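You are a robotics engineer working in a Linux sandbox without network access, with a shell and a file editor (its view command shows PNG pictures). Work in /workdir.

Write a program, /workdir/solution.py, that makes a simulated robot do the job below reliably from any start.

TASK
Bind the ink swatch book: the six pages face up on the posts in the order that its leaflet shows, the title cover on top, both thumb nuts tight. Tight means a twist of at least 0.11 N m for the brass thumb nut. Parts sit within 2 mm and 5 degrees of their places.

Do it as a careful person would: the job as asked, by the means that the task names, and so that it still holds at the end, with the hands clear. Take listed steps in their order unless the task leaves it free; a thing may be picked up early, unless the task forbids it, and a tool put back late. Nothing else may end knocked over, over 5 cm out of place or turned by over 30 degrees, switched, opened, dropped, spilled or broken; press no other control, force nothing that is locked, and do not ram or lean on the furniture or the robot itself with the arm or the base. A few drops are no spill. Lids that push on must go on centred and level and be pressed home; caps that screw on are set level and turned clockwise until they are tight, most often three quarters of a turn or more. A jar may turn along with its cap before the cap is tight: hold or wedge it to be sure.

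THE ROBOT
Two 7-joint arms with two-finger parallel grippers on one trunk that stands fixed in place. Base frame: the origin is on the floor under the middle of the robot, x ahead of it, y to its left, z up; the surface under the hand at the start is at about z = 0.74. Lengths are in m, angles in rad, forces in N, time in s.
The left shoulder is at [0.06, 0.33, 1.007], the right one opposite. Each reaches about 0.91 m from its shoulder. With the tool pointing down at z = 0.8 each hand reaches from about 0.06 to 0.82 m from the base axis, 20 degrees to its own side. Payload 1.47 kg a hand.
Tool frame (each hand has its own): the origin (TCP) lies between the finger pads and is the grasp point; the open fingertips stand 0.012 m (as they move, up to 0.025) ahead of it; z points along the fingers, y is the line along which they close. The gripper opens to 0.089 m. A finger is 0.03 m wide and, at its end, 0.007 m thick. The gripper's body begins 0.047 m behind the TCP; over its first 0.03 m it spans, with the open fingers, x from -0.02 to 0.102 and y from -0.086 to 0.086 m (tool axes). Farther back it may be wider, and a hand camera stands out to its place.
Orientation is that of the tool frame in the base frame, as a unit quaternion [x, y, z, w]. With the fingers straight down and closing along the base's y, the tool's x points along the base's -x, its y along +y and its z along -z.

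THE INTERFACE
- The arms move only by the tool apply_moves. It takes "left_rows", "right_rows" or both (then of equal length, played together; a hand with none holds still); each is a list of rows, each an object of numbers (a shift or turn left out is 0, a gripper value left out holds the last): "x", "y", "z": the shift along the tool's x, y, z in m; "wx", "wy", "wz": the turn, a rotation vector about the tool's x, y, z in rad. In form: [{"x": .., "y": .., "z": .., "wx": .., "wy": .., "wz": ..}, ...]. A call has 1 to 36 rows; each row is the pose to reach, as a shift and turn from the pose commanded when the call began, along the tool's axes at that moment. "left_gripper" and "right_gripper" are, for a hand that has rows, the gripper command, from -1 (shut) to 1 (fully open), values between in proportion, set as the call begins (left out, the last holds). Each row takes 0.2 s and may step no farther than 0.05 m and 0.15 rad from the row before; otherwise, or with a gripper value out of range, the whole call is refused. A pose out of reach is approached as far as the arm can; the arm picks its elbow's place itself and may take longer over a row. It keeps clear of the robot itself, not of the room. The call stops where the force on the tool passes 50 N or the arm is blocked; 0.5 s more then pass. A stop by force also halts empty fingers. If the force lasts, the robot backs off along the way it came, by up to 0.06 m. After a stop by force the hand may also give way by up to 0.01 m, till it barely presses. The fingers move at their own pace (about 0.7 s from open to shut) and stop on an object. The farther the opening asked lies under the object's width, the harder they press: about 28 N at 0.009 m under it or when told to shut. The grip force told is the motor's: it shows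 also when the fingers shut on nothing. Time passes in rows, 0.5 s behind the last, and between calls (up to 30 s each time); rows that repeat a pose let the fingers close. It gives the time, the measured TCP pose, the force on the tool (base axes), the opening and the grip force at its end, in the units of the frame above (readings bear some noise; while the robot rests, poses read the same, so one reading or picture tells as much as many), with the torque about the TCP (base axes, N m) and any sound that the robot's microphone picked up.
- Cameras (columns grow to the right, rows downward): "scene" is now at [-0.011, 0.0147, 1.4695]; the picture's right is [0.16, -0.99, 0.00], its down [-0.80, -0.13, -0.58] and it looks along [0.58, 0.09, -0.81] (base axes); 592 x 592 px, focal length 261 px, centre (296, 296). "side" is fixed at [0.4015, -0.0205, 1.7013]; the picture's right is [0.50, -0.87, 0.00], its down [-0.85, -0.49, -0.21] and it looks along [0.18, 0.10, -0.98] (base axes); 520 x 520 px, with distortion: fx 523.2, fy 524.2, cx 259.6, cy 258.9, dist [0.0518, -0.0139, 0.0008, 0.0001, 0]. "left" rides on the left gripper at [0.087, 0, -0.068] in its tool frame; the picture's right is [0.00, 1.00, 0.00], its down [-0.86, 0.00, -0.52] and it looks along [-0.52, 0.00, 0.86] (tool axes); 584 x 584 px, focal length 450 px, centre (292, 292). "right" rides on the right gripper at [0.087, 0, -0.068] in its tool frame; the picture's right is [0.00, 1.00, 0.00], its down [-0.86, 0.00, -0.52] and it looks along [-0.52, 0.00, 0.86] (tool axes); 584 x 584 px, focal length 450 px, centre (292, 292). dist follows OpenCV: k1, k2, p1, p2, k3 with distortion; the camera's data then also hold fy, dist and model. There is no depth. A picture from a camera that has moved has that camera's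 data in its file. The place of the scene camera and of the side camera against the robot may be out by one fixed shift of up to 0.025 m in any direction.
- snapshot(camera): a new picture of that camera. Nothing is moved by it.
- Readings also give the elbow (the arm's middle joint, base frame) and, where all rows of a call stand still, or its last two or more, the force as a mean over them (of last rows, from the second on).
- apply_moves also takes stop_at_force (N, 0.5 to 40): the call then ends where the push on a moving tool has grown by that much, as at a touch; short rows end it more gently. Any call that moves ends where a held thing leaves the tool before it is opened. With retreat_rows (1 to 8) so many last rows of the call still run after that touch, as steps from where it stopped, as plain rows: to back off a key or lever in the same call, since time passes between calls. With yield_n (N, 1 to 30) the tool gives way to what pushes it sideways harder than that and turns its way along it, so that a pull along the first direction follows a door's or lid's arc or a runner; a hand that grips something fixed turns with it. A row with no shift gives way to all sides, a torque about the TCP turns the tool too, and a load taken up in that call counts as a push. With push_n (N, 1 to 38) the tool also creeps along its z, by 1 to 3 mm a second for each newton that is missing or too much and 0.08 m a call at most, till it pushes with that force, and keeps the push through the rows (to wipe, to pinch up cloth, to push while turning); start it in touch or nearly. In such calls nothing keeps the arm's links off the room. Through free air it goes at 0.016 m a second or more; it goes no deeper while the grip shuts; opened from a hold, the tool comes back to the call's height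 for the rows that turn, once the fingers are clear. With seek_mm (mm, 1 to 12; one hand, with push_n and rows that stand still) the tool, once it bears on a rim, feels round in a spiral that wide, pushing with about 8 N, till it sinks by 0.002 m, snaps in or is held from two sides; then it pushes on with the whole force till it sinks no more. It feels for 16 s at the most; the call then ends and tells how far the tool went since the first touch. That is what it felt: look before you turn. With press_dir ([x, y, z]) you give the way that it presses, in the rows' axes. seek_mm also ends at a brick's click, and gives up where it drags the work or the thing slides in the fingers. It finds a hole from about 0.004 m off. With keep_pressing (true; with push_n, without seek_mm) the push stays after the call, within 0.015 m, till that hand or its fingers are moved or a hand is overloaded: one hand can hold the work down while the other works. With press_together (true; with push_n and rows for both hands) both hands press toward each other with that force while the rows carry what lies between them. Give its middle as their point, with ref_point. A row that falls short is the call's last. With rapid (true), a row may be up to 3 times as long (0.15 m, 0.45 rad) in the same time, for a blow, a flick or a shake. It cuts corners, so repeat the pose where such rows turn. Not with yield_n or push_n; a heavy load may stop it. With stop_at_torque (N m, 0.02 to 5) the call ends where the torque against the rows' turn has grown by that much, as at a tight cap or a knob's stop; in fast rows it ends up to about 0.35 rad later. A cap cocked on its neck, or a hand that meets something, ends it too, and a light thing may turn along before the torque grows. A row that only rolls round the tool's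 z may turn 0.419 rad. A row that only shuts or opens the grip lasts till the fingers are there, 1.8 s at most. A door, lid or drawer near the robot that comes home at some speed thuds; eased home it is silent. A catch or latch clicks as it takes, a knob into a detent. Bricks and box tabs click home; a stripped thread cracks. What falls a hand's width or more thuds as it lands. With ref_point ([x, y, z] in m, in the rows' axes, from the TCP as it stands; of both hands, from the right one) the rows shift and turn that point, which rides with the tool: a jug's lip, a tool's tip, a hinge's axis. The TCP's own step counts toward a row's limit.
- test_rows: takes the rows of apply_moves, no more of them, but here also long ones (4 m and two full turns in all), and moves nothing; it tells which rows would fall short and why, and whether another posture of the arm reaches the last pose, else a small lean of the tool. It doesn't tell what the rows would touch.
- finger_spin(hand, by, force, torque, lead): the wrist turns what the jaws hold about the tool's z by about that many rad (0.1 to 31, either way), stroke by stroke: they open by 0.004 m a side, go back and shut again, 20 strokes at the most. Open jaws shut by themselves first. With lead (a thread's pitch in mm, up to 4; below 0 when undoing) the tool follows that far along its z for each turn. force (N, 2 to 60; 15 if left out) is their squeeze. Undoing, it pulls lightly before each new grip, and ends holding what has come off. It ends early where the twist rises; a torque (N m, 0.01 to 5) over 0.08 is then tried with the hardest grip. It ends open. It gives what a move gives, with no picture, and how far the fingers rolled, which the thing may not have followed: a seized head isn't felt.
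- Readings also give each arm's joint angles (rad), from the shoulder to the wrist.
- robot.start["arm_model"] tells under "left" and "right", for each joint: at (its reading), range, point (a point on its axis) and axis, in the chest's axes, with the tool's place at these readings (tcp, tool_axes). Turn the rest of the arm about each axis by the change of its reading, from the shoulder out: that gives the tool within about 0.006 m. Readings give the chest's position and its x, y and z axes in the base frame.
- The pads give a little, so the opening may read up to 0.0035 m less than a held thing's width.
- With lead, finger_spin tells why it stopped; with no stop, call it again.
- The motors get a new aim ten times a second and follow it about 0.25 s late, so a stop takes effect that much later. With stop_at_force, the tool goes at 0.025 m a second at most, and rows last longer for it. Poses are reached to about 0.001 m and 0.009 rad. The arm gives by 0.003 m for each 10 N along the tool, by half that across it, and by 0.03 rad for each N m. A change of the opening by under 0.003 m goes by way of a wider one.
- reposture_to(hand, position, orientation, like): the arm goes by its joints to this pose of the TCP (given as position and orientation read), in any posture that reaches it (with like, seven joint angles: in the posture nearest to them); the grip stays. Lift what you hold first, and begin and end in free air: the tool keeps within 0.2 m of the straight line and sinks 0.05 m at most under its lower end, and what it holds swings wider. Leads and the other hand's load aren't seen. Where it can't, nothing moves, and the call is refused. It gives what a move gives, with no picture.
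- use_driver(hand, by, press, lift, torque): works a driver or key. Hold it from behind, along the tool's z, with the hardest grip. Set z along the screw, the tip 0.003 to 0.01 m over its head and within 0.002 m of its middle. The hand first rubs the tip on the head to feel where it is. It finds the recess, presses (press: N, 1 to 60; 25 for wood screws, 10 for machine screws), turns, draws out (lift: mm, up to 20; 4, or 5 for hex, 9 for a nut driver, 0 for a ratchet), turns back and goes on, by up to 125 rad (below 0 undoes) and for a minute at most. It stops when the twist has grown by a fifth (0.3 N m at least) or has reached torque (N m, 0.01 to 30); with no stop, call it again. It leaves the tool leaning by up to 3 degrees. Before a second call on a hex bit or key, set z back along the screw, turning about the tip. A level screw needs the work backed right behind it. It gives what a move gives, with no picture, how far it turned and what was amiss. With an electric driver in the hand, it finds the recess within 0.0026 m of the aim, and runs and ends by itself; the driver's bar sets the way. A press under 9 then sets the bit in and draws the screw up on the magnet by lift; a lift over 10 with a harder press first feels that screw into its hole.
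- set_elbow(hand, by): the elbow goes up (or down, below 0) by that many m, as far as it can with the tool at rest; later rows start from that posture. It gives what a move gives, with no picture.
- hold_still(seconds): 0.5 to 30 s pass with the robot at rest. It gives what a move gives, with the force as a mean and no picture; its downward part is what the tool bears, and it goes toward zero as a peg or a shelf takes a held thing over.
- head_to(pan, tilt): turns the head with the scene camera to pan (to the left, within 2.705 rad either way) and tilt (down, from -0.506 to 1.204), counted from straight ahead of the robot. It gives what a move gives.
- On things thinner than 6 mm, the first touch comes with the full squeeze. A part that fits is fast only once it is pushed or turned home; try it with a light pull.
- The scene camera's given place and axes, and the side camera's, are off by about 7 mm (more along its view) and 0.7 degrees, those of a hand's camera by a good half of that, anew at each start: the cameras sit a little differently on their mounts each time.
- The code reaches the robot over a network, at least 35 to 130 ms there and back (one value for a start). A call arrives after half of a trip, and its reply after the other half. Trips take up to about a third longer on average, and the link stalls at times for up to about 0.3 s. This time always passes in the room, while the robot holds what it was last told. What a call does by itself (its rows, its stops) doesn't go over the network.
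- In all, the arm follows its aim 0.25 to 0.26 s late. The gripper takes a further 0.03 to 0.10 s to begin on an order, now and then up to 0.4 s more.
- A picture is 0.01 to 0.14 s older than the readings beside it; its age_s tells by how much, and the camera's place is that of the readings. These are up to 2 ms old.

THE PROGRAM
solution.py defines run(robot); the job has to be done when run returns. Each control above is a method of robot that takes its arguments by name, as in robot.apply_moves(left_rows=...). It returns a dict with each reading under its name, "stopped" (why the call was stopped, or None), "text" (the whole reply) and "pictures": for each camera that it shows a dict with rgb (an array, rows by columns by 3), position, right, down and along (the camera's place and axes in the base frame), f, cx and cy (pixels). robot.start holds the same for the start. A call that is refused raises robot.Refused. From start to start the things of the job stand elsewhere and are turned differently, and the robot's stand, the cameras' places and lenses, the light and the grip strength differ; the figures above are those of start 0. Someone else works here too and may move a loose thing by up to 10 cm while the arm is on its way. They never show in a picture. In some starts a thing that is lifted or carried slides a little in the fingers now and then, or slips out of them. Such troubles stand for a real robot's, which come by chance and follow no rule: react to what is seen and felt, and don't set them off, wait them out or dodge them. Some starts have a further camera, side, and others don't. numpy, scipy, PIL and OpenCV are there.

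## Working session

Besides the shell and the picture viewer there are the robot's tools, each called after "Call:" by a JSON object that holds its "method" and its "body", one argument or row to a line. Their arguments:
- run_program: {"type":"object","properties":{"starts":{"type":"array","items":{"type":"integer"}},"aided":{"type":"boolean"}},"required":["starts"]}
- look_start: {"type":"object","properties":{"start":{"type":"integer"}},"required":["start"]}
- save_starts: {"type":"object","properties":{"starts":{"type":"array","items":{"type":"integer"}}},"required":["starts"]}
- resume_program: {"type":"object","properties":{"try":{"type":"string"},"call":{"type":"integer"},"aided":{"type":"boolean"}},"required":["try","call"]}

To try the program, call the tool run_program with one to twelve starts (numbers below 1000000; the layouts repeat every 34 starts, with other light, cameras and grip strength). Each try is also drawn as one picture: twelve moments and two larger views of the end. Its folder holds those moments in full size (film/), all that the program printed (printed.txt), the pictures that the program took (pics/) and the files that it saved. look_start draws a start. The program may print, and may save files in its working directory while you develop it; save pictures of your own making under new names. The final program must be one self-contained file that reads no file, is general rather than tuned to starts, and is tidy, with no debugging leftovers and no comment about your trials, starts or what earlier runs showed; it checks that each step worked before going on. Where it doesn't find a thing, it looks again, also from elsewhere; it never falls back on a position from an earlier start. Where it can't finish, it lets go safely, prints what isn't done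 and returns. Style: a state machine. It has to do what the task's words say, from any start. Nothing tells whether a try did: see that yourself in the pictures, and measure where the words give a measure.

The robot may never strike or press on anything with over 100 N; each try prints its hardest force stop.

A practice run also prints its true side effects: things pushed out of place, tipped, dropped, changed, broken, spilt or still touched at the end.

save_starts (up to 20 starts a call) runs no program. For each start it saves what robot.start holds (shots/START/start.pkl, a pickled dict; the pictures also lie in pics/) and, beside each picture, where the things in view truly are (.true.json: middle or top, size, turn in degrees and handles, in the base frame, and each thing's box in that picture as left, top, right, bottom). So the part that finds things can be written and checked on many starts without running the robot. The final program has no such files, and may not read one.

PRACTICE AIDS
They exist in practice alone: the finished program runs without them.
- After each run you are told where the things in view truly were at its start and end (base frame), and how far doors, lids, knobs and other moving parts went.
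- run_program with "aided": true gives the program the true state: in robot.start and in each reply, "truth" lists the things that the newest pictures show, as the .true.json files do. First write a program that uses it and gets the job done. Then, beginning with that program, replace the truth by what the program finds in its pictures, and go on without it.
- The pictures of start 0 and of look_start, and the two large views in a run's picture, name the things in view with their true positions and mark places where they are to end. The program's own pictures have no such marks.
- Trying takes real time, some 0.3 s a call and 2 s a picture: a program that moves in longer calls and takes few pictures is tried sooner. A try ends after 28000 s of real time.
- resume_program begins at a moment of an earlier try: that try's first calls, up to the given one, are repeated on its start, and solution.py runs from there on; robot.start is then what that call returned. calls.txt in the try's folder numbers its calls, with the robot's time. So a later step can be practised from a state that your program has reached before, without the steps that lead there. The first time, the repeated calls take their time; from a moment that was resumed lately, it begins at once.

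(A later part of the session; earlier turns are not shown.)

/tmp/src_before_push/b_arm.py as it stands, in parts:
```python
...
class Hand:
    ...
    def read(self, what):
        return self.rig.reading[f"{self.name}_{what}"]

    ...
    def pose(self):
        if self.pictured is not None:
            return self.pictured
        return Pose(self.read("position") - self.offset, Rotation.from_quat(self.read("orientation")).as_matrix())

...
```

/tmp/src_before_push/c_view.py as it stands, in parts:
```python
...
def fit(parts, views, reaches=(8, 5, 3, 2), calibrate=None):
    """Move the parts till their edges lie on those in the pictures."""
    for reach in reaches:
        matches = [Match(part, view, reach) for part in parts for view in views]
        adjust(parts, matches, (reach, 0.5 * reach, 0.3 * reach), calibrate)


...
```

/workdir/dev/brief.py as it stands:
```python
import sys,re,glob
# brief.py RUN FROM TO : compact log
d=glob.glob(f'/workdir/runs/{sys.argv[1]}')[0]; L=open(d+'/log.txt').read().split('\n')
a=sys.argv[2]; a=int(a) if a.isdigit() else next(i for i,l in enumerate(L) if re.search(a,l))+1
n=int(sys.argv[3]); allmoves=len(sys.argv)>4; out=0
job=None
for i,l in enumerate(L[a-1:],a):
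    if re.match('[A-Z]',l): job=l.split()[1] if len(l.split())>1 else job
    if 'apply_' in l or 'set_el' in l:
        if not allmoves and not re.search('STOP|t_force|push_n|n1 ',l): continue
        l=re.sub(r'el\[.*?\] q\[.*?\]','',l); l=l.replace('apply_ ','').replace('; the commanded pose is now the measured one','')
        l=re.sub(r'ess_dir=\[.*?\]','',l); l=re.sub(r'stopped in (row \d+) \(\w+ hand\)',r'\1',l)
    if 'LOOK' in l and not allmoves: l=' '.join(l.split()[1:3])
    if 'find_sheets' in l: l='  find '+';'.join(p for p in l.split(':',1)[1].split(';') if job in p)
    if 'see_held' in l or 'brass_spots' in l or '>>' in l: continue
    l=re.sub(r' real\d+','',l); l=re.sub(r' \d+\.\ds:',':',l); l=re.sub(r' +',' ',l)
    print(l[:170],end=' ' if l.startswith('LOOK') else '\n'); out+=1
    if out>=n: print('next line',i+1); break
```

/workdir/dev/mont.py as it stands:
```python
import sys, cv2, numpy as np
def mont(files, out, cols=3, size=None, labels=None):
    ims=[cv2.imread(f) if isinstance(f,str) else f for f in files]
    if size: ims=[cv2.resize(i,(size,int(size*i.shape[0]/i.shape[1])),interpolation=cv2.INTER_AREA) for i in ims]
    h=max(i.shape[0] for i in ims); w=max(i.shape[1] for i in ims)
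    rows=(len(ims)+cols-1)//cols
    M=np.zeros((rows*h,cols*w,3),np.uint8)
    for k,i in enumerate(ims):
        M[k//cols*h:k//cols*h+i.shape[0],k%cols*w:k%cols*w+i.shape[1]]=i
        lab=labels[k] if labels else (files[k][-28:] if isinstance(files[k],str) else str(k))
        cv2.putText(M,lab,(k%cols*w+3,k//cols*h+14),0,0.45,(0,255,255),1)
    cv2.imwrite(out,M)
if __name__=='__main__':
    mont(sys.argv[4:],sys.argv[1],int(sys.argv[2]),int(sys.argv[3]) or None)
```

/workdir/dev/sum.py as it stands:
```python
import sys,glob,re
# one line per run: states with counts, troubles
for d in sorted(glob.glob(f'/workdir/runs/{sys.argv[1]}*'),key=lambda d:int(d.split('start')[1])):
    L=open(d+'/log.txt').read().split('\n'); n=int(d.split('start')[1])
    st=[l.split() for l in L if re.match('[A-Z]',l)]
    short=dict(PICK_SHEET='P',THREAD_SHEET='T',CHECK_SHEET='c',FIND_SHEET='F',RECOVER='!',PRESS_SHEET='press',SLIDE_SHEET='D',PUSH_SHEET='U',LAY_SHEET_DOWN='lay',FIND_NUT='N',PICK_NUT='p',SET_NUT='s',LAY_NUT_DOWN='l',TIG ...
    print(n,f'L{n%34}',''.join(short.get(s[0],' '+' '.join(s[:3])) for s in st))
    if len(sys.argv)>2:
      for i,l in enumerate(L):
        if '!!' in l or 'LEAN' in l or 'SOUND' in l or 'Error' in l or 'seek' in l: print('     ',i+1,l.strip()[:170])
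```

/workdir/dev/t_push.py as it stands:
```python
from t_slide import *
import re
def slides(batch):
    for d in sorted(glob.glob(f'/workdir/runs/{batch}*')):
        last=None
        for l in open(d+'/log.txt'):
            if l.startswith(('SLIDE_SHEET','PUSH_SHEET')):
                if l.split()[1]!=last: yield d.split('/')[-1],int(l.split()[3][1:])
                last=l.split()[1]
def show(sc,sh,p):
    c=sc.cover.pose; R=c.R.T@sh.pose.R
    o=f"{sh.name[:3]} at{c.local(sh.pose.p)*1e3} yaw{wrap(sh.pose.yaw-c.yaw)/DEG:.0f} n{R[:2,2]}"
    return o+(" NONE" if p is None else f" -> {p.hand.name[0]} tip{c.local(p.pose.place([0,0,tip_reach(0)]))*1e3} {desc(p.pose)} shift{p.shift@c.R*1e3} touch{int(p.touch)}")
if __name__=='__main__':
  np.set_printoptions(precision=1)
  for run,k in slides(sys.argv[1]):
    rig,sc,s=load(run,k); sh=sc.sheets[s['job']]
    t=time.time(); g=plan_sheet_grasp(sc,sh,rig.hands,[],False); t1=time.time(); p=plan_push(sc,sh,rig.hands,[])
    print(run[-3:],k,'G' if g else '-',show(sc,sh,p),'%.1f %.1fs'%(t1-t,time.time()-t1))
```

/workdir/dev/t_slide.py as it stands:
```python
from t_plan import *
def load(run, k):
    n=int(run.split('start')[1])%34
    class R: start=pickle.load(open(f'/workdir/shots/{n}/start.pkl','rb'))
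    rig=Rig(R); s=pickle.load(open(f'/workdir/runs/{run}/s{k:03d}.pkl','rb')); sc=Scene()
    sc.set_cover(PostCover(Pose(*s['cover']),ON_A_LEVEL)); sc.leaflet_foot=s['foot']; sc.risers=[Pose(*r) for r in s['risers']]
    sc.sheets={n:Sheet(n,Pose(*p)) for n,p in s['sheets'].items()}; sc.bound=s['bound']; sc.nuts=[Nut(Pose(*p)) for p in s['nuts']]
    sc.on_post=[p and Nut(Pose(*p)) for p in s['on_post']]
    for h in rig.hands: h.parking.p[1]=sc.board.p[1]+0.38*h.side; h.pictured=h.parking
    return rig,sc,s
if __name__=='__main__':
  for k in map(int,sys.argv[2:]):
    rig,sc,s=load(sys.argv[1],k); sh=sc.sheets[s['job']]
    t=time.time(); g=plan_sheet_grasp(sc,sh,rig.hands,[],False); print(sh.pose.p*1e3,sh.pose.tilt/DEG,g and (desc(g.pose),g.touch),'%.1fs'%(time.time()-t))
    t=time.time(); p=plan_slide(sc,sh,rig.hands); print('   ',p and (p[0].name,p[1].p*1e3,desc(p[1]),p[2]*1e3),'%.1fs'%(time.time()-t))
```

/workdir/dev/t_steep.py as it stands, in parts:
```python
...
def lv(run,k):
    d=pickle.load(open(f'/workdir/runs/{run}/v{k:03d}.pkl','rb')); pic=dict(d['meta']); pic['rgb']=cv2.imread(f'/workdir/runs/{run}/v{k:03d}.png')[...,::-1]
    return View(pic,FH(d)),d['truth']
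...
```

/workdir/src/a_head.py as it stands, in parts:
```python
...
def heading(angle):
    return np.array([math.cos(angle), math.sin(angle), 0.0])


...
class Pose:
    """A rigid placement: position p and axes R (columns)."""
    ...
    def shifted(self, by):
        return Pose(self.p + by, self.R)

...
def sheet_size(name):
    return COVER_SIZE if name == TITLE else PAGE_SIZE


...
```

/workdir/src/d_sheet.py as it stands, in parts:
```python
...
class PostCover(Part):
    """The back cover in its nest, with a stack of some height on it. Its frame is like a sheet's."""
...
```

```bash
cd /workdir; python3 dev/sum.py 018; cd dev; python3 t_push.py 018 | cut -c1-150
```

```text
136 L0 S R C C PT!FP!FPTc PT!FPUFPTc PT!FPTc PT!FPFPFPUFPTTc PFPT!FPTc PT!Fc PT!FPUFPTc N. END t479 real679
137 L1 S R C C PT!FPUFPTc PT!FPUFPTc PT!FPFPFPUFPFPFPFPFPFPFPFPFPFPFP. END t392 real653
138 L2 S R C C PT!FPFPPTc PT!FPTc PT!Fc PT!FPTc PT!FPTc PT!FPTc PT!FPUFPTc N. END t417 real603
141 L5 S R C C PT!FPTc PT!FPTc PT!FPUFPTc PT!FPTc PT!FPUFPTc PT!FPTc PT!FPTc N. END t443 real719
148 L12 S R C C PT!FPTc PT!FPFPTc PT!FPPTc PT!FPTc PT!FPUFPTTc PT!FPTc PT!FPUFPUFPUFPUFPTc N. END t557 real907
153 L17 S R C C PT!Fcpressc PT!FPUFPTc PT!FPTc PT!FPTc PT!FPTc PT!FPTc PT!FPUFPTTc N. END t465 real687
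159 L23 S R C C PT!FPUFPTc PT!FPUFPTc PT!FPTc PT!FPTc PT!FPTc PT!FPTTc PT!FPTlayFPTc N. END t505 real713
165 L29 S R C C PT!FPTc PT!Fc PT!FPTc PT!FPTc PT!FPTc PT!FPTc PT!FPUFPUFPTc N. END t430 real687
171 L1 S R C C PT!FPTc PT!FPUFPTc PT!FPTc PT!FPUFPTc PT!FPUFPUFPUFPFPUFPFPPFPUFPFPFPUFPFP. END t660 real985
173 L3 S R C C PT!FPUFPTc PT!FPTc PT!FPUFPTc PT!Fc PT!FPPTcpressc PT!FPUFc PT!FPTc N. END t451 real657
176 L6 S R C C PT!FPUFPPTc PT!Fcpressc PT!FPUFPTc PT!FPTc PT!FPFPFPUFPFPTc PT!FPTTc PT!FPTc N. END t517 real826
177 L7 S R C C PT!FPUFPUFPUFPUFPUFPUFPUFPUFPUFPUFPUFPUFPUFP. END t396 real596
136 88 - pur at[-4.4 -1.2 18.8] yaw-0 n[-0.  -0.5] -> l tip[-4.3 36.7  3.6] y-90 p-0 shift[ -0.1 -22.   -0. ] touch0 0.3 0.1s
136 170 G tea at[-167.   -10.     9.1] yaw50 n[0. 0.] -> l tip[-118.3   32.7    5. ] y-130 p-0 shift[-25.7 -30.7  -0. ] touch1 2.0 0.2s
136 258 - tit at[-6.9 -1.1 25. ] yaw1 n[-0.  -0.3] -> l tip[-7.8 41.7 15.6] y-89 p-0 shift[  0.3 -16.   -0. ] touch0 0.3 0.1s
137 49 - bla at[ 6.8 -6.  15.9] yaw0 n[-0.  -0.5] -> l tip[ 6.7 32.1  1.2] y-90 p-0 shift[  0. -16.  -0.] touch0 0.3 0.1s
137 89 - pur at[-10.7  -4.2  18.3] yaw-0 n[ 0.  -0.5] -> l tip[-10.6  34.3   3.6] y-90 p-0 shift[ -0. -19.  -0.] touch0 0.3 0.1s
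137 143 G blu at[136.1   0.5  10.4] yaw-36 n[ 0. -0.] -> r tip[188.2 -36.7   5. ] y145 p-0 shift[-17.9  12.8   0. ] touch1 0.9 0.2s
138 224 - tit at[-45.7  61.5   1.9] yaw-0 n[0. 0.] -> l tip[15.3 61.  -3. ] y180 p-0 shift[-110.     0.8    0. ] touch1 0.7 0.1s
141 105 - blu at[ 8.1  0.  21.9] yaw-0 n[-0.  -0.5] -> l tip[ 8.4 46.   7.8] y-90 p0 r15 shift[ -0.2 -32.8  -0. ] touch0 0.3 0.1s
141 171 - gre at[ 6.2 -2.3 22.4] yaw-1 n[-0.  -0.4] -> r tip[ 6.8 37.6 10.8] y-91 p-0 shift[ -0.3 -22.   -0. ] touch0 0.3 0.1s
148 194 - gre at[ 4.5 -3.4 21.6] yaw-2 n[ 0.  -0.4] -> l tip[ 5.8 36.6 10.8] y-92 p-0 shift[ -0.6 -22.   -0. ] touch0 0.3 0.1s
148 272 - tit at[-18.5  30.7  19.5] yaw-0 n[0.  0.7] -> l tip[-18.3 -11.5  30. ] y-90 p-0 r-15 shift[ 0.  58.4  0. ] touch0 0.3 0.1s
153 73 - pur at[ 4.8  1.5 19.9] yaw-0 n[-0.  -0.6] -> r tip[ 4.8 47.   5.4] y-90 p0 r15 shift[ -0.  -33.4  -0. ] touch0 0.3 0.1s
153 224 - tit at[-6.   6.9 26.4] yaw-1 n[-0.  -0.3] -> l tip[-4.9 49.3 15.6] y-92 p-0 shift[ -0.9 -34.   -0. ] touch0 0.3 0.1s
159 49 - bla at[-5.3 -9.  15.4] yaw0 n[-0.  -0.5] -> l tip[-5.5 29.7  1.2] y-90 p-0 shift[  0. -16.  -0.] touch0 0.3 0.1s
159 86 - pur at[-15.7  -3.8  18.1] yaw11 n[ 0.1 -0.5] -> l tip[-32.   27.5  27. ] y-79 p-0 shift[  2.1 -10.8  -0. ] touch1 0.3 0.1s
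165 211 - tit at[-38.6  50.8   9.7] yaw10 n[-0.1  0.4] -> l tip[-105.6   51.1    3.3] y-170 p-20 shift[104.4  18.1   0. ] touch0 0.3 0.8s
171 79 - pur at[ 6.1 -3.3 19.2] yaw2 n[ 0.  -0.5] -> l tip[ 5.  34.9  3.6] y-88 p-0 shift[  0.6 -22.   -0. ] touch0 0.3 0.1s
171 144 - tea at[ 7.7 -0.7 22.1] yaw-1 n[-0.  -0.4] -> l tip[ 8.3 38.6  8.4] y-91 p-0 shift[ -0.4 -25.   -0. ] touch0 0.3 0.1s
171 178 - gre at[  1.7 -28.1  12.8] yaw-3 n[-0.  -0.5] -> l tip[ 4.2 10.8 10.8] y-93 p-0 shift[ -3.3 -57.9  -0. ] touch0 0.3 0.1s
173 49 - bla at[-7.4  4.  19.4] yaw-0 n[-0.  -0.7] -> l tip[-7.5 48.4  3. ] y-90 p0 r15 shift[ -0.  -34.6  -0. ] touch0 0.3 0.1s
173 110 - blu at[-6.2  0.1 20.5] yaw-0 n[-0.  -0.5] -> l tip[-6.2 38.6  6. ] y-90 p-0 shift[ -0. -22.  -0.] touch0 0.3 0.1s
173 195 - red at[ 2.6  8.4 25.9] yaw0 n[-0.  -0.4] -> l tip[ 2.5 47.8 13.2] y-90 p-0 shift[  0.1 -34.   -0. ] touch0 0.3 0.1s
176 49 - bla at[-9.1  2.  19.1] yaw0 n[-0.  -0.6] -> l tip[-9.2 47.1  3. ] y-90 p0 r15 shift[  0.  -31.2  -0. ] touch0 0.3 0.1s
176 106 - blu at[-3.7  3.3 21.7] yaw0 n[-0.  -0.5] -> l tip[-3.8 49.   7.8] y-90 p0 r15 shift[  0. -33.  -0.] touch0 0.3 0.1s
176 194 G gre at[-154.    -9.7    4.8] yaw-73 n[-0.1  0. ] -> l tip[-136.9  -66.1   -1.8] y107 p-0 shift[-27.9  90.8   0. ] touch0 0.5 0.1s
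177 49 - bla at[-1.  -7.  16.2] yaw0 n[ 0.  -0.5] -> l tip[-1.1 38.7  3. ] y-90 p-0 r15 shift[  0.1 -23.7  -0. ] touch0 0.3 0.1s
```

```bash
cd /workdir && python3 dev/brief.py 018_start177 'PUSH_SHEET' 16; echo ======; python3 dev/brief.py 018_start137 'RECOVER blue' 62 | cut -c1-160
```

```text
PUSH_SHEET black t92 c49
 plan_push: left [732. 21.6 782.3] y-90 p-0 r15 shift [-23.7 -0.1 0. ] touchFalse
 c52 t109 l n14 [732.2 22.5 781.8] y-90 p0 r15 o0.0 g19 F[ 0.1 -0.2 -1.7] t_force=3.5 
 c53 t110 l n7 [724.8 22.5 788.1] y-90 p0 r15 o0.0 g20 F[ 0.5 0.5 -0.1] t_force=7.0 STOP row 5: the force on the tool changed by as much as was asked; the commanded pose 
 c54 t111 l n2 [727.8 22.6 785.3] y-90 p-0 r16 o0.0 g19 F[1.4 0.2 0.8] t_force=7.0 
FIND_SHEET black t112 c55
LOOK v21  find black [692.3 21.6 771.7] yaw-90.0 tilt31.1 s1.00
 find black [692.3 21.6 771.7] yaw-90.0 tilt31.1 s1.00
PICK_SHEET black t116 c57
 plan_sheet_grasp: None
PUSH_SHEET black t116 c57
 plan_push: left [731.2 36.6 807.4] y-90 p-10 r15 shift [-23.5 -0. 0. ] touchFalse
 c59 t130 l n14 [732. 36.9 805.6] y-90 p-10 r15 o0.1 g23 F[-0.5 0.2 0.1] t_force=3.5 
 c60 t132 l n7 [711.5 37.9 810.7] y-89 p-10 r16 o0.1 g23 F[3.9 1.2 4.3] t_force=7.0 
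 c61 t133 l n4 [715.7 37.8 804.8] y-90 p-10 r15 o0.1 g22 F[ 0.8 -0.5 1.2] t_force=7.0 
next line 117
======
RECOVER blue t222 c122 !! dropped on purpose
FIND_SHEET blue t223 c123
LOOK v40  find blue [ 594.3 -114.8 766.2] yaw-133.5 tilt0.3 s0.94
 find 
PICK_SHEET blue t225 c125
 plan_sheet_grasp: right [ 569.1 -141.9 787.8] y-126 p-10 r0 open69 touchFalse then [599.9 -17. 786.4] y-82 p-10 r-0
LOOK v41  refit_sheet: blue [ 594.6 -115.1 766.1] yaw-133.5 tilt0.2 s0.95/1.00 T[ 595. -115. 764.] yaw-134.0 tilt0
 plan_sheet_grasp: right [ 569.4 -142.2 787.3] y-126 p-10 r0 open69 touchFalse then [599.9 -17. 786.4] y-82 p-10 r-0
 c129 t238 r n10 [ 569.5 -142. 787.2] y-126 p-10 r-0 o68.6 g0 F[0. 0.1 0.2] t_force=3.5 
 c130 t239 r n1 [ 569.5 -142. 787.2] y-126 p-10 r-0 o39.7 g0 F[-0.8 -0.3 0.3] gripper=-0.1 
 c131 t240 r n1 [ 569.5 -142. 787.2] y-126 p-10 r-0 o68.9 g0 F[-0.8 0.2 -0.2] gripper=0.54 
FIND_SHEET blue t241 c132
LOOK v42  find blue [ 597.3 -115.2 765.9] yaw-130.3 tilt0.4 s0.96
 find 
PICK_SHEET blue t244 c134
 plan_sheet_grasp: right [ 573.3 -143.4 787.8] y-130 p-10 r0 open64 touchFalse then [599.5 -17. 786.9] y-90 p-10 r-0
LOOK v43  refit_sheet: blue [ 597.2 -115.2 766. ] yaw-130.3 tilt0.2 s0.96/1.00 T[ 598. -115. 764.] yaw-130.0 tilt0
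 plan_sheet_grasp: right [ 573.2 -143.4 787.8] y-130 p-10 r0 open64 touchFalse then [599.5 -17. 786.9] y-90 p-10 r-0
 c138 t257 r n10 [ 573.7 -144.1 788.3] y-130 p-10 r0 o63.3 g0 F[-0.1 0.4 0. ] t_force=3.5 
 c139 t258 r n1 [ 573.7 -144.1 788.4] y-130 p-10 r0 o39.8 g0 F[-0.3 0.3 -0.2] gripper=-0.1 
 c140 t259 r n1 [ 573.7 -144.1 788.4] y-130 p-10 r0 o64.3 g0 F[-0.2 -0.4 0.2] gripper=0.44 
FIND_SHEET blue t260 c141
LOOK v44  find blue [ 600.1 -116. 766.2] yaw-125.5 tilt0.2 s0.96
 find 
PICK_SHEET blue t262 c143
 plan_sheet_grasp: right [ 585. -137.9 787.8] y-117 p-20 r0 open69 touchFalse then [599.8 -6.5 788.4] y-82 p-20 r-0
PUSH_SHEET blue t262 c143
 plan_push: right [ 563. -168.2 785.2] y145 p-0 r0 shift [12.8 17.9 -0. ] touchTrue
 c145 t276 r n15 [ 562.7 -168.5 784.3] y144 p0 r-0 o0.0 g15 F[-0.1 0.1 0.1] t_force=3.5 STOP row 15: the force on the tool changed by as much as was asked; the 
 c146 t278 r n7 [ 575.3 -150.3 784.4] y144 p0 r-0 o0.0 g16 F[ 0.1 -0.1 0.7] t_force=7.0 
 c147 t279 r n4 [ 570.5 -158.2 784.2] y144 p0 r-0 o0.0 g16 F[0.1 0.4 0.5] t_force=7.0 
FIND_SHEET blue t280 c148
LOOK v45  find blue [ 607.6 -105.8 765.9] yaw-125.5 tilt0.4 s0.99
 find 
PICK_SHEET blue t282 c150
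 plan_sheet_grasp: right [625.1 -81.2 784.1] y-126 p-40 r0 open64 touchFalse then [599.4 50.2 788.9] y-90 p-40 r-0
LOOK v46  refit_sheet: None
FIND_SHEET blue t291 c153
LOOK v47  find blue [ 607.3 -106.1 765.9] yaw-125.5 tilt0.3 s1.00
 find 
PICK_SHEET blue t294 c155
 plan_sheet_grasp: right [624.8 -81.5 784.1] y-126 p-40 r0 open64 touchFalse then [599.4 50.2 788.9] y-90 p-40 r-0
LOOK v48  refit_sheet: None
FIND_SHEET blue t301 c157
LOOK v49  find blue [ 607.4 -106. 765.9] yaw-125.5 tilt0.3 s0.99
 find 
PICK_SHEET blue t304 c159
 plan_sheet_grasp: right [624.9 -81.4 784.1] y-126 p-40 r0 open64 touchFalse then [599.4 50.2 788.9] y-90 p-40 r-0
LOOK v50  refit_sheet: None
FIND_SHEET blue t312 c161
LOOK v51 next line 313
```

```bash
cd /workdir && grep -E "plan_push|t_force=7|refit|find_sheets.*black" runs/018_start177/log.txt | sed -E 's/el\[.*\] q\[[^]]*\]//; s/; (purple|red|title|green|blue|teal).*//; s/ +/ /g' | grep -v find_sheets | cut -c1-140 | head -40; python3 - <<'E'
import pickle,cv2,sys
sys.path.insert(0,'dev')
from mont import mont
for k in (20,21,25,30):
    print([ (t['centre'],t['yaw'],t['tilt'],t['foot_top_z']) for t in pickle.load(open(f'runs/018_start177/v{k:03d}.pkl','rb'))['truth'] if 'black' in t['name'] or 'post' in t['name']])
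im=[cv2.resize(cv2.imread(f'runs/018_start177/v{k:03d}.png')[180:400,180:400],None,fx=3,fy=3,interpolation=cv2.INTER_CUBIC) for k in (20,30)]
mont(im,'dev/m1.png',2)
E
```

```text
 refit_sheet 0.1s: black [ 689.4 -179.7 763.3] yaw3.1 tilt0.1 s0.94/1.00 T[ 690. -180. 761.] yaw3.0 tilt0
 refit_sheet 0.0s: black [ 689.7 -179.6 793.1] yaw2.3 tilt1.2 s0.94/0.81 T[ 690. -180. 791.] yaw2.0 tilt1
 plan_push 0.8s: left [732. 21.6 782.3] y-90 p-0 r15 shift [-23.7 -0.1 0. ] touchFalse
 c53 t110 apply_ l n7 [724.8 22.5 788.1] y-90 p0 r15 o0.0 g20 F[ 0.5 0.5 -0.1] t_force=7.0 STOP stopped in row 5 (left hand): the force on t
 c54 t111 apply_ l n2 [727.8 22.6 785.3] y-90 p-0 r16 o0.0 g19 F[1.4 0.2 0.8] t_force=7.0 
 plan_push 0.6s: left [731.2 36.6 807.4] y-90 p-10 r15 shift [-23.5 -0. 0. ] touchFalse
 c60 t132 apply_ l n7 [711.5 37.9 810.7] y-89 p-10 r16 o0.1 g23 F[3.9 1.2 4.3] t_force=7.0 
 c61 t133 apply_ l n4 [715.7 37.8 804.8] y-90 p-10 r15 o0.1 g22 F[ 0.8 -0.5 1.2] t_force=7.0 
 plan_push 2.7s: left [730.8 6.3 806.9] y90 p-10 r-15 shift [-23.5 0. -0. ] touchFalse
 c67 t154 apply_ l n7 [712. 7.2 810.2] y90 p-10 r-16 o0.0 g22 F[ 3.9 -0.4 3.8] t_force=7.0 
 c68 t156 apply_ l n4 [716.4 5.7 803.7] y90 p-10 r-15 o0.0 g23 F[ 0.1 -0.5 1.5] t_force=7.0 
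 plan_push 2.1s: left [731.5 22.2 782.3] y-90 p-0 r15 shift [-23.6 -0. 0. ] touchFalse
 c74 t178 apply_ l n7 [724.2 21.2 789.1] y-90 p0 r16 o0.0 g22 F[ 0.4 -0.1 1.3] t_force=7.0 STOP stopped in row 5 (left hand): the force on t
 c75 t179 apply_ l n3 [727.7 23. 786.1] y-90 p0 r16 o0.0 g21 F[0.5 0.6 0.2] t_force=7.0 
 plan_push 4.0s: left [731.2 7.8 806.9] y90 p-10 r-15 shift [-23.4 -0. 0. ] touchFalse
 c81 t201 apply_ l n7 [710.7 6.9 812.4] y90 p-10 r-16 o0.0 g20 F[0.6 0.4 1. ] t_force=7.0 STOP stopped in row 7 (left hand): the force on th
 c82 t202 apply_ l n4 [718.5 6.7 809.8] y90 p-10 r-16 o0.0 g20 F[0.1 0.1 0.6] t_force=7.0 
 plan_push 4.5s: right [730.6 35.9 805.9] y-90 p-19 r15 shift [-23.1 -0. 0. ] touchFalse
 c89 t227 apply_ r n7 [711.1 36.5 811.2] y-90 p-19 r16 o0.0 g22 F[ 4.7 -0.4 2.6] t_force=7.0 
 c90 t229 apply_ r n4 [716.7 37.1 804.5] y-90 p-19 r15 o0.0 g23 F[ 0.1 -1.1 0.7] t_force=7.0 
 plan_push 4.7s: left [731.7 22.9 782.3] y-90 p-0 r15 shift [-23.6 0. -0. ] touchFalse
 c97 t255 apply_ l n7 [725. 24.8 788.5] y-90 p0 r16 o0.0 g22 F[0.4 0.7 0. ] t_force=7.0 STOP stopped in row 4 (left hand): the force on the 
 c98 t256 apply_ l n2 [728.1 25.4 785.7] y-90 p0 r16 o0.0 g23 F[-0.3 -0.2 -0.1] t_force=7.0 
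 plan_push 7.9s: left [731.1 38.3 807.4] y-90 p-10 r15 shift [-23.5 -0. 0. ] touchFalse
 c104 t277 apply_ l n7 [710.2 39.1 812.8] y-90 p-9 r16 o0.0 g23 F[3.9 0.6 4.5] t_force=7.0 
 c105 t278 apply_ l n4 [715.8 39.1 805.7] y-90 p-9 r15 o0.0 g23 F[1.4 0.1 2.6] t_force=7.0 
 plan_push 3.0s: left [731. 8.1 806.4] y90 p-10 r-15 shift [-23.4 -0. 0. ] touchFalse
 c111 t300 apply_ l n7 [710.4 7.9 811.8] y90 p-10 r-16 o0.0 g23 F[ 3.8 -1.9 3.3] t_force=7.0 
 c112 t301 apply_ l n4 [716. 8.5 804.7] y90 p-10 r-15 o0.0 g23 F[0.1 1.2 0.5] t_force=7.0 
 plan_push 1.4s: left [692.2 -38.7 782.3] y-180 p0 r15 shift [ -0.3 119.1 0. ] touchFalse
 c118 t319 apply_ l n31 [691.1 -35.8 783.4] y180 p-0 r15 o0.0 g23 F[ 0.7 -1.8 0.7] t_force=7.0 STOP stopped in row 4 (left hand): the force 
 c119 t320 apply_ l n2 [691.1 -36.3 781.5] y-180 p-0 r15 o0.0 g23 F[ 0.1 -1. 0.3] t_force=7.0 
 plan_push 2.5s: left [692.2 87.1 781.3] y-180 p-0 r0 shift [ 0. -16. -0.] touchFalse
 c125 t340 apply_ l n6 [693.4 78.7 782.2] y-180 p0 r-1 o0.1 g23 F[-0.6 1.2 0.9] t_force=7.0 STOP stopped in row 6 (left hand): the force on 
 c126 t340 apply_ l n2 [693.4 81.7 781.5] y-180 p0 r-1 o0.1 g22 F[ 0.8 0. -0.3] t_force=7.0 
 plan_push 0.8s: left [732.6 7.4 782.3] y-90 p-0 r15 shift [-23.6 0.1 -0. ] touchFalse
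 c132 t359 apply_ l n7 [724.9 6.8 788.9] y-90 p0 r16 o0.0 g21 F[0. 0.2 1.1] t_force=7.0 STOP stopped in row 5 (left hand): the force on the 
 c133 t360 apply_ l n3 [727.9 7.3 786.9] y-90 p0 r16 o0.0 g20 F[ 1. 0.4 -0.1] t_force=7.0 
 plan_push 1.3s: left [731.4 8.1 782.3] y-90 p-0 r15 shift [-23.5 -0. 0. ] touchFalse
 c139 t381 apply_ l n7 [724.1 7.3 789.5] y-90 p0 r15 o0.0 g23 F[1.2 0.3 0.5] t_force=7.0 STOP stopped in row 4 (left hand): the force on the
[([0.694, 0.021, 0.77], -90.0, 32, [0.755, 0.784]), ([0.7, 0.02, 0.767], -90.0, 0, [0.752, 0.782])]
[([0.693, 0.021, 0.769], -90.0, 31, [0.755, 0.784]), ([0.7, 0.02, 0.767], -90.0, 0, [0.752, 0.782])]
[([0.693, 0.022, 0.769], -90.0, 31, [0.755, 0.784]), ([0.7, 0.02, 0.767], -90.0, 0, [0.752, 0.782])]
[([0.693, 0.022, 0.769], -90.0, 31, [0.755, 0.784]), ([0.7, 0.02, 0.767], -90.0, 0, [0.752, 0.782])]
```

View /workdir/dev/m1.png

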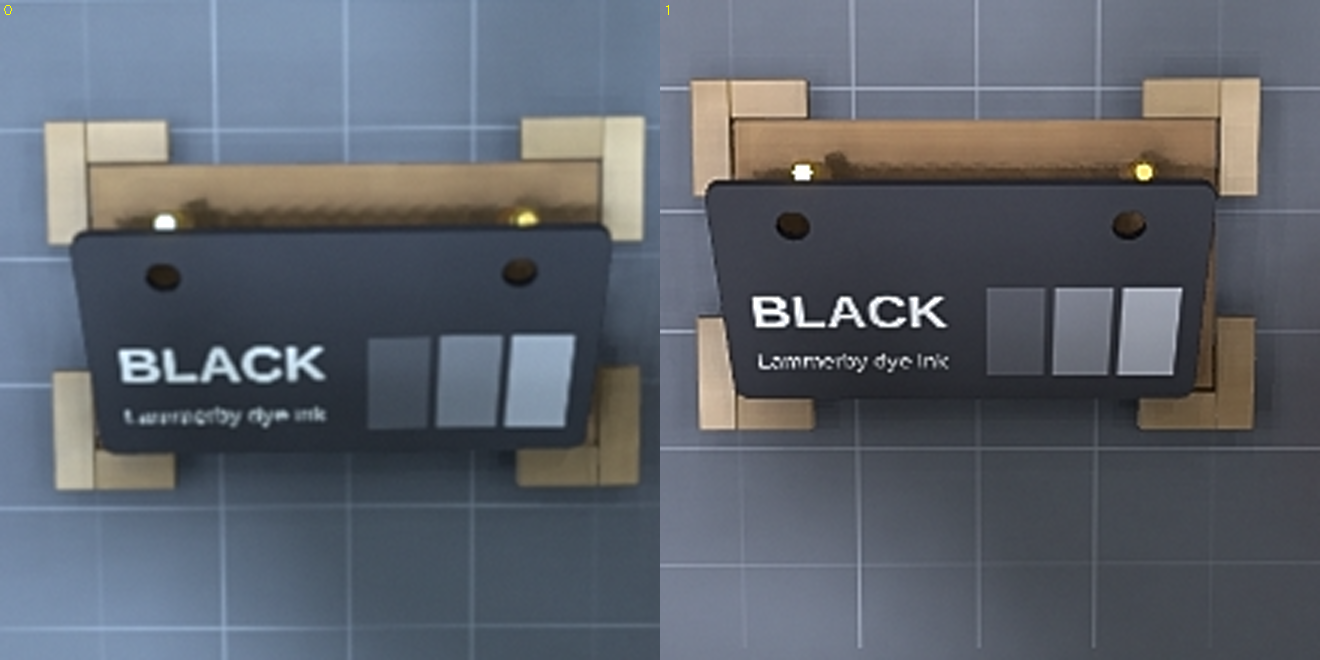

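```bash
cd /workdir && cat > dev/pushes.py <<'E'
import sys,re,glob,pickle,math,numpy as np
num=r'\s*(-?[\d.]+)'
for d in sorted(glob.glob(f'/workdir/runs/{sys.argv[1]}*')):
    if any(d.endswith(x) for x in sys.argv[2:]): continue
    L=open(d+'/log.txt').read().split('\n')
    idx=[i for i,l in enumerate(L) if re.match('[A-Z]',l)]+[len(L)]
    for n,(a,b) in enumerate(zip(idx,idx[1:])):
        if not L[a].startswith('PUSH_SHEET'): continue
        name=L[a].split()[1]
        def state(line):
            s=pickle.load(open(f"{d}/s{int(line.split()[3][1:]):03d}.pkl",'rb')); cp,cR=s['cover']
            if name not in s['sheets']: return 'lost',cR
            p,R=s['sheets'][name]; q=(p-cp)@cR*1e3; R=cR.T@R
            return f"({q[0]:.0f},{q[1]:.0f},{q[2]:.0f}) y{math.degrees(math.atan2(R[1,0],R[0,0])):.0f} t{math.degrees(math.acos(min(1,R[2,2]))):.0f}",cR
        s0,cR=state(L[a]); B=L[a:b]; pl=[l for l in B if 'plan_push' in l][0]
        m=re.search(r'p(-?\d+) r(-?\d+) shift \['+num*3+r'\s*\] touch(\w)',pl)
        if not m: print(d[-3:],a+1,name[:3],s0,'no plan'); continue
        sh=np.array(list(map(float,m.groups()[2:5])))@cR
        stops=''.join('S' if 'STOP' in l else '-' for l in B if 't_force' in l)
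        print(d[-3:],a+1,name[:3],s0,f"p{m.group(1)} r{m.group(2)} by({sh[0]:.0f},{sh[1]:.0f}) {m.group(6)} {stops} ->",state(L[idx[n+2]])[0] if n+2<len(idx)-1 else '')
E
python3 dev/pushes.py 018 177
```

```text
136 170 pur (-4,-1,19) y-0 t32 p-0 r0 by(-0,-22) F --- -> (-5,-13,5) y0 t1
136 323 tea (-167,-10,9) y50 t1 p-0 r0 by(-26,-31) T -SS -> (-177,-20,10) y49 t1
136 497 tit (-7,-1,25) y1 t17 p-0 r0 by(0,-16) F --- -> (-6,-17,18) y2 t1
137 96 bla (7,-6,16) y0 t32 p-0 r0 by(0,-16) F --- -> (4,-21,2) y4 t1
137 172 pur (-11,-4,18) y-0 t30 p-0 r0 by(-0,-19) F --- -> (-10,-14,6) y-1 t0
137 272 blu (136,1,10) y-36 t0 p-0 r0 by(-18,13) T S-- -> (126,8,10) y-36 t0
138 429 tit (-46,61,2) y-0 t2 p-0 r0 by(-110,1) T S-S -> (-125,63,-0) y0 t1
141 204 blu (8,0,22) y-0 t30 p-0 r0 by(-0,-25) F --- -> (9,-15,9) y4 t1
141 331 gre (6,-2,22) y-1 t23 p-0 r0 by(-0,-22) F --- -> (5,-15,14) y-2 t2
148 368 gre (5,-3,22) y-2 t23 p-0 r0 by(-1,-22) F --- -> (4,-15,13) y-6 t2
148 516 tit (-18,31,19) y-0 t44 p0 r15 by(0,58) F --- -> (-19,42,16) y-1 t34
148 530 tit (-19,42,16) y-1 t34 p0 r15 by(1,33) T --- -> (-20,46,10) y-1 t21
148 544 tit (-20,46,10) y-1 t21 p-0 r0 by(-16,0) F --- -> (-26,48,10) y-0 t20
148 558 tit (-26,48,10) y-0 t20 p-0 r0 by(-107,1) F --- -> (-109,51,1) y0 t0
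153 137 pur (5,2,20) y-0 t35 p0 r15 by(0,-33) F --- -> (5,-14,6) y-0 t0
153 424 tit (-6,7,26) y-1 t20 p-0 r0 by(-1,-34) F --- -> (-7,-17,18) y-4 t1
159 96 bla (-5,-9,15) y0 t29 p-0 r0 by(-0,-16) F --- -> (-5,-17,4) y0 t1
159 167 pur (-16,-4,18) y11 t29 p-0 r0 by(2,-11) T --- -> (-16,-9,6) y12 t1
165 407 tit (-39,51,10) y10 t21 p-20 r0 by(104,18) F --- -> (13,63,1) y7 t1
165 421 tit (13,63,1) y7 t1 p-20 r0 by(73,9) T S-- -> (82,74,0) y10 t1
171 153 pur (6,-3,19) y2 t31 p-0 r0 by(1,-22) F --- -> (7,-12,6) y0 t1
171 277 tea (8,-1,22) y-1 t26 p-0 r0 by(-0,-25) F --- -> (7,-14,11) y-4 t1
171 343 gre (2,-28,13) y-3 t28 p-0 r0 by(-3,-58) F --- -> (2,-45,8) y-0 t16
171 357 gre (2,-45,8) y-0 t16 p-0 r0 by(-0,-101) F --- -> (2,-50,7) y-0 t14
171 371 gre (2,-50,7) y-0 t14 p0 r-15 by(-0,-96) T --- -> (2,-53,4) y-0 t8
171 402 gre (1,-52,2) y1 t3 p-0 r0 by(-56,-1) T S-S -> (-15,-56,2) y5 t4
171 457 gre (-14,-53,2) y-0 t3 p-0 r0 by(-41,0) F --- -> (-15,-57,2) y4 t4
171 507 gre (-13,-52,2) y2 t4 p-0 r0 by(-1,41) T -S- -> (-13,-53,2) y2 t3
173 96 bla (-7,4,19) y-0 t43 p0 r15 by(-0,-35) F --- -> (-6,-17,2) y5 t1
173 214 blu (-6,0,20) y-0 t30 p-0 r0 by(-0,-22) F --- -> (-6,-15,7) y2 t1
173 379 red (3,8,26) y0 t26 p-0 r0 by(0,-34) F -S- -> (1,-0,15) y0 t2
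176 96 bla (-9,2,19) y0 t39 p0 r15 by(0,-31) F --- -> (-8,-16,3) y5 t3
176 207 blu (-4,3,22) y0 t33 p0 r15 by(0,-33) F --- -> (-4,-12,8) y0 t1
176 372 gre (-154,-10,5) y-73 t7 p-0 r0 by(-28,91) F -S- -> (-165,27,0) y-74 t0
```

```bash
cd /workdir && python3 dev/brief.py 018_start171 385 62 | cut -c1-150
```

```text
LOOK v60  refit_sheet: green [546.9 17.6 760.1] yaw-90.5 tilt8.9 s1.00/1.00 T[548. 18. 757.] yaw-90.0 tilt9
 plan_sheet_grasp: left [543.5 -28. 784.3] y-99 p-21 r9 open69 touchTrue then [606.6 -25.5 793.3] y-90 p-20 r-0
 c203 t421 l n12 [543.2 -28.3 779.1] y-99 p-21 r8 o69.0 g1 F[-1.4 -0.1 1.8] t_force=3.5 
 c204 t422 l n1 [540.9 -31. 781.9] y-99 p-21 r8 o41.1 g4 F[-6.6 0. 8.8] gripper=-0.1 
 c205 t424 l n1 [540.3 -30.6 782.4] y-98 p-21 r8 o68.5 g0 F[-0.9 0.5 0.1] gripper=0.54 
FIND_SHEET green t426 c207
LOOK v61  find green [547.7 18.4 758.2] yaw-89.0 tilt2.8 s0.98
 find green [547.7 18.4 758.2] yaw-89.0 tilt3.1 s0.98
PICK_SHEET green t429 c209
 plan_sheet_grasp: None
PUSH_SHEET green t429 c209
 plan_push: left [548.7 -40.6 780.3] y-179 p-0 r0 shift [-0.9 56. 0. ] touchTrue
 c211 t446 l n15 [548.6 -41.2 778.3] y-179 p-0 r0 o0.1 g17 F[-0.1 -0.6 1.1] t_force=3.5 STOP row 15: the force on the tool changed by as much as was a
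 c212 t449 l n16 [548.2 14.9 780.1] y-179 p-0 r0 o0.1 g14 F[ 0.3 -1.9 2.9] t_force=7.0 
 c213 t451 l n7 [549.7 8.4 780.1] y-179 p-0 r-0 o0.1 g17 F[-0.2 -0.7 1.2] t_force=7.0 STOP row 5: the force on the tool changed by as much as was aske
FIND_SHEET green t452 c214
LOOK v62  find green [543.4 34.4 757.8] yaw-84.8 tilt3.9 s0.99
 find green [543.4 34.4 757.8] yaw-84.9 tilt4.2 s0.99
PICK_SHEET green t454 c216
 plan_sheet_grasp: left [538.6 77. 778.1] y-77 p0 r4 open69 touchTrue then [600.1 62.5 789.5] y-82 p-0 r-0
LOOK v63  refit_sheet: green [543.8 34.3 757.7] yaw-84.7 tilt3.7 s0.98/1.00 T[544. 35. 755.] yaw-85.0 tilt4
 plan_sheet_grasp: left [539. 77. 777.8] y-77 p0 r4 open69 touchTrue then [600.1 62.5 789.5] y-82 p-0 r-0
 c220 t471 l n11 [539.9 76.9 772.4] y-76 p0 r4 o68.6 g0 F[ 0.9 -0.5 0.5] t_force=3.5 
 c221 t473 l n1 [542.3 75.3 779.5] y-76 p1 r4 o40.0 g0 F[0.2 0.2 0.7] gripper=-0.1 STOP row 1: the held thing left the tool
 c222 t474 l n1 [542. 75.2 779.5] y-76 p1 r4 o68.8 g0 F[-0.2 -0.6 -0.1] gripper=0.54 
FIND_SHEET green t475 c223
LOOK v64  find green [544.2 34.3 757.8] yaw-84.9 tilt3.9 s0.98
 find green [544.2 34.3 757.9] yaw-84.9 tilt4.2 s0.99
PICK_SHEET green t480 c226
 plan_sheet_grasp: left [539.4 77. 778.1] y-77 p0 r4 open69 touchTrue then [600.1 62.5 789.5] y-82 p-0 r-0
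LOOK v65  refit_sheet: green [544.4 33.3 757.3] yaw-84.7 tilt4.2 s0.89/1.00 T[545. 35. 755.] yaw-85.0 tilt4
 plan_sheet_grasp: None
PICK_SHEET green t495 c228
 plan_sheet_grasp: left [539. 78.3 782.7] y95 p-19 r-4 open64 touchTrue then [600.2 65.2 793.4] y90 p-20 r0
LOOK v66  refit_sheet: green [544.4 34.4 757.9] yaw-84.9 tilt3.5 s1.00/1.00 T[545. 35. 755.] yaw-85.0 tilt4
 plan_sheet_grasp: left [539.3 79.8 781.8] y95 p-20 r-4 open64 touchTrue then [600.1 65.1 792.6] y90 p-20 r0
 c234 t510 l n12 [540.1 79.2 777.2] y95 p-20 r-3 o63.9 g0 F[-0.7 1.1 1.3] t_force=3.5 STOP row 12: the force on the tool changed by as much as was ask
 c235 t511 l n1 [541.1 80.2 780.1] y95 p-20 r-4 o40.5 g2 F[-0.5 1.8 4.8] gripper=-0.1 
 c236 t513 l n1 [540.8 80.4 780.2] y95 p-20 r-3 o64.0 g0 F[ 0.1 -0.9 0.4] gripper=0.44 
FIND_SHEET green t514 c237
LOOK v67  find green [547. 33.4 758.2] yaw-90.5 tilt3.3 s0.93
 find green [547.1 33.4 758.2] yaw-90.4 tilt3.1 s0.96
PICK_SHEET green t517 c239
 plan_sheet_grasp: left [546.8 76.8 777.5] y-74 p2 r2 open75 touchTrue then [600. 62.3 789.5] y-74 p-0 r-0
PUSH_SHEET green t517 c239
 plan_push: left [546.6 -25.6 778.5] y180 p-0 r0 shift [ 0.3 41. -0. ] touchFalse
 c241 t532 l n14 [545.8 -25.7 778.5] y180 p0 r-0 o0.0 g17 F[-0.2 0.7 0.6] t_force=3.5 
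 c242 t535 l n12 [546.7 14.5 779.9] y180 p-0 r-0 o0.0 g15 F[-0.3 -1.6 2.7] t_force=7.0 
 c243 t537 l n6 [546.7 1.7 780.1] y-180 p-0 r-0 o0.0 g15 F[-0.2 2.3 4.7] t_force=7.0 
FIND_SHEET green t538 c244
LOOK v68  find green [542.6 34.5 757.8] yaw-86.0 tilt3.9 s1.00
 find green [542.6 34.5 757.8] yaw-86.0 tilt4.1 s1.00
PICK_SHEET green t540 c247
next line 471
```

```bash
cd /workdir && python3 - <<'E'
import pickle,cv2,sys
sys.path.insert(0,'dev')
from mont import mont
ks=(57,61,62,63,66,68)
for k in ks:
    print(k,[ (t['centre'],t['yaw'],t['tilt'],t['foot_top_z']) for t in pickle.load(open(f'runs/018_start171/v{k:03d}.pkl','rb'))['truth'] if 'green' in t['name']])
im=[cv2.imread(f'runs/018_start171/v{k:03d}.png') for k in ks]
im=[cv2.resize(i[130:430,140:440] if k not in (63,66) else i,(450,450),interpolation=cv2.INTER_CUBIC) for i,k in zip(im,ks)]
mont(im,'dev/m1.png',3,None,list(map(str,ks)))
E
```

```text
57 [([0.555, 0.018, 0.761], -90.0, 17, [0.752, 0.769])]
61 [([0.548, 0.019, 0.755], -89.0, 4, [0.752, 0.758])]
62 [([0.544, 0.035, 0.755], -85.0, 4, [0.752, 0.758])]
63 [([0.544, 0.035, 0.755], -85.0, 4, [0.752, 0.758])]
66 [([0.545, 0.035, 0.755], -85.0, 4, [0.752, 0.758])]
68 [([0.544, 0.035, 0.755], -86.0, 4, [0.752, 0.758])]
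```

View /workdir/dev/m1.png

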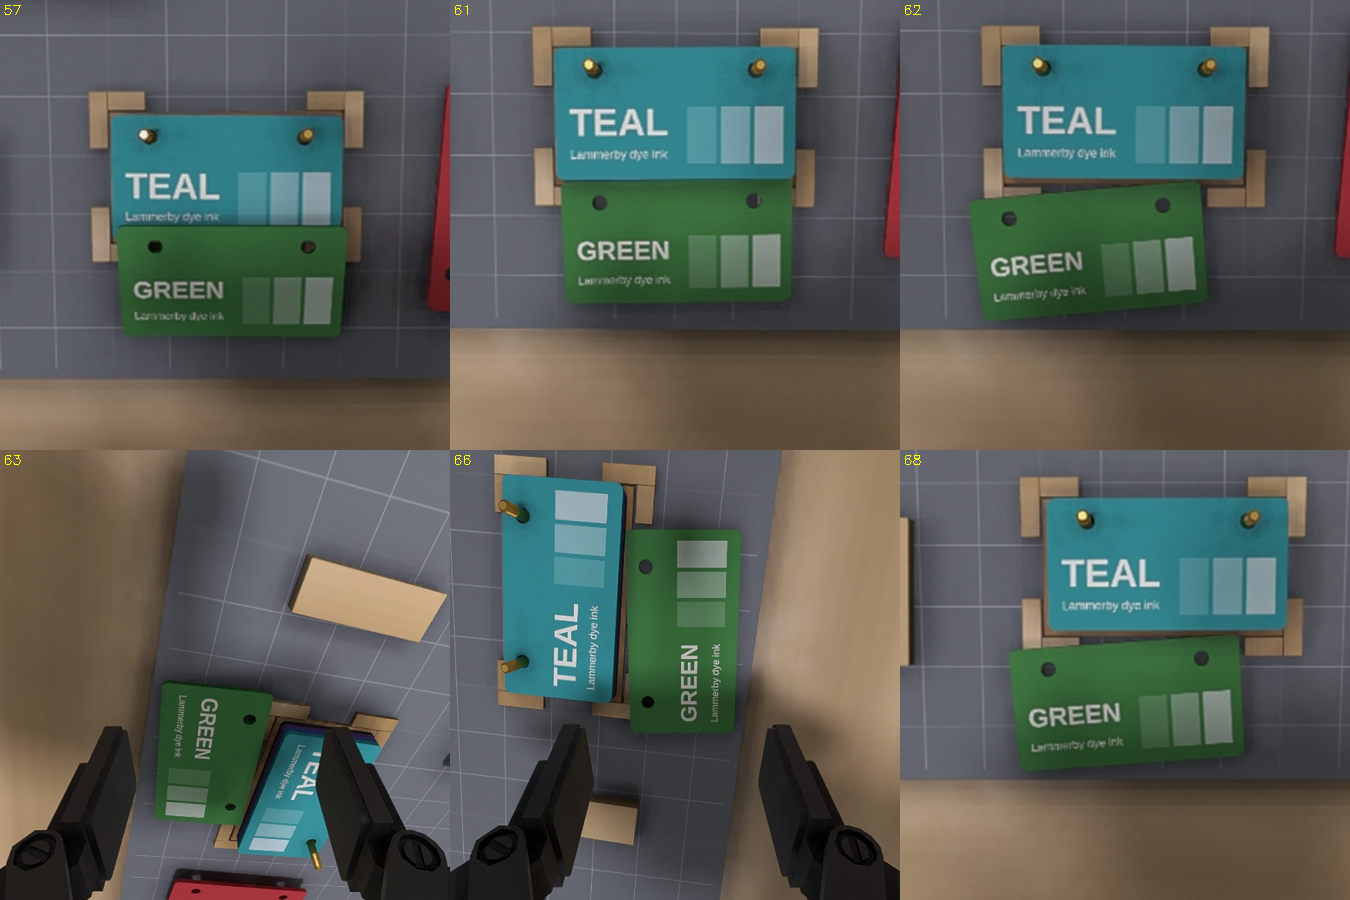

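```bash
cd /workdir/dev && cat > t_posts.py <<'E'
from t_steep import *
for d in sorted(glob.glob(f'/workdir/runs/{sys.argv[1]}*')):
    run=d.split('/')[-1]; out=[]; state=None
    for l in open(d+'/log.txt'):
        if re.match('[A-Z]',l): state=l.split(); first=True
        m=re.search(r'LOOK v(\d+)',l)
        if m and state[0]=='CHECK_SHEET' and first:
            first=False
            s=pickle.load(open(f"{d}/s{int(state[3][1:]):03d}.pkl",'rb')); v,_=lv(run,int(m.group(1))); P=Pose(*s['cover'])
            stack=sum(sheet_size(n)[2] for n in s['bound']+[s['job']]); r=[]
            for off in (0,0.003,0.012):
                c=PostCover(P.shifted(off*heading(len(out))),(0.002,0.002,0.0001,1e-4,1e-4,0.01),stack); fit([c],[v],(8,5,3,2)); r.append((c.support,np.linalg.norm(c.pose.p-P.p)*1e3))
            out.append(f"{r[0][0]:.2f}/{r[0][1]:.1f},{r[1][1]:.1f},{r[2][0]:.2f}")
    print(run[-3:],' '.join(out))
E
python3 t_posts.py 016
```

```text
105 0.82/0.7,4.2,0.29 0.85/0.4,3.3,0.32 0.82/0.1,0.8,0.30 0.82/0.9,4.6,0.55 0.78/0.1,3.2,0.43 0.98/0.5,3.4,0.33 1.00/0.8,3.7,0.60
109 0.86/0.5,4.4,0.38 0.93/0.3,3.7,0.34 0.97/0.5,3.3,0.10 0.96/0.9,4.3,0.51 0.89/0.4,3.0,0.35 0.96/1.0,2.6,0.44 0.78/0.5,4.3,0.35
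112 0.85/0.7,1.4,0.41 0.90/0.3,3.3,0.41 0.85/0.7,0.8,0.19 0.92/0.9,3.9,0.45 0.83/0.5,3.2,0.46 0.96/0.7,3.3,0.24 0.87/0.3,2.8,0.49
114 0.85/0.4,3.9,0.36 0.86/0.4,2.1,0.28 0.82/0.8,3.1,0.28 0.89/0.1,3.5,0.45 0.81/0.4,3.0,0.27 0.82/0.6,3.3,0.42 0.83/0.4,3.0,0.47
117 0.82/0.4,4.4,0.31 0.90/0.6,0.7,0.25 0.84/0.6,2.9,0.20 0.96/0.6,3.9,0.49 0.90/0.4,3.3,0.25 0.96/0.7,3.6,0.24 1.00/0.7,0.8,0.49
120 0.83/0.7,4.7,0.37 0.86/0.9,1.8,0.23 0.92/0.1,0.6,0.28 0.94/0.5,3.2,0.37 0.83/0.4,3.0,0.25 0.93/0.2,2.5,0.35 0.96/0.3,2.3,0.43
123 0.89/1.0,4.7,0.35 0.97/0.3,3.7,0.36 0.84/0.7,0.6,0.24 0.99/0.5,2.0,0.61 0.89/0.6,3.1,0.29 0.97/0.9,1.0,0.37 0.98/0.4,5.1,0.50 0.98/0.5,2.5,0.34
125 0.81/1.5,4.9,0.38 0.91/1.0,3.1,0.37 0.81/0.3,3.3,0.18 0.82/0.5,4.4,0.54 0.86/0.9,3.9,0.44 0.98/0.2,2.7,0.45 0.91/0.3,0.8,0.38
128 0.87/0.7,4.2,0.36 0.91/0.3,2.8,0.35 0.85/0.5,3.2,0.30 0.93/0.1,4.1,0.46 0.87/0.7,2.8,0.37 0.93/0.3,2.2,0.27 0.98/0.3,3.7,0.38
130 0.84/0.8,3.7,0.33 0.91/1.1,2.3,0.33 0.89/0.3,0.5,0.30 0.82/0.9,0.9,0.34 0.79/0.3,2.9,0.21 0.84/0.5,2.6,0.27 0.87/0.3,4.5,0.47
131 0.86/1.1,4.6,0.31 0.89/0.7,4.4,0.30 0.97/0.7,2.2,0.12 0.93/1.2,1.3,0.39 0.86/0.6,3.2,0.29 0.96/0.4,0.4,0.38 0.58/0.2,4.2,0.53
132 0.85/1.1,4.7,0.33 0.87/1.0,3.5,0.39 0.85/0.9,2.8,0.28 0.89/0.5,4.3,0.44 0.90/0.3,2.5,0.37 0.91/0.9,2.7,0.25 0.96/0.5,2.8,0.49
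```

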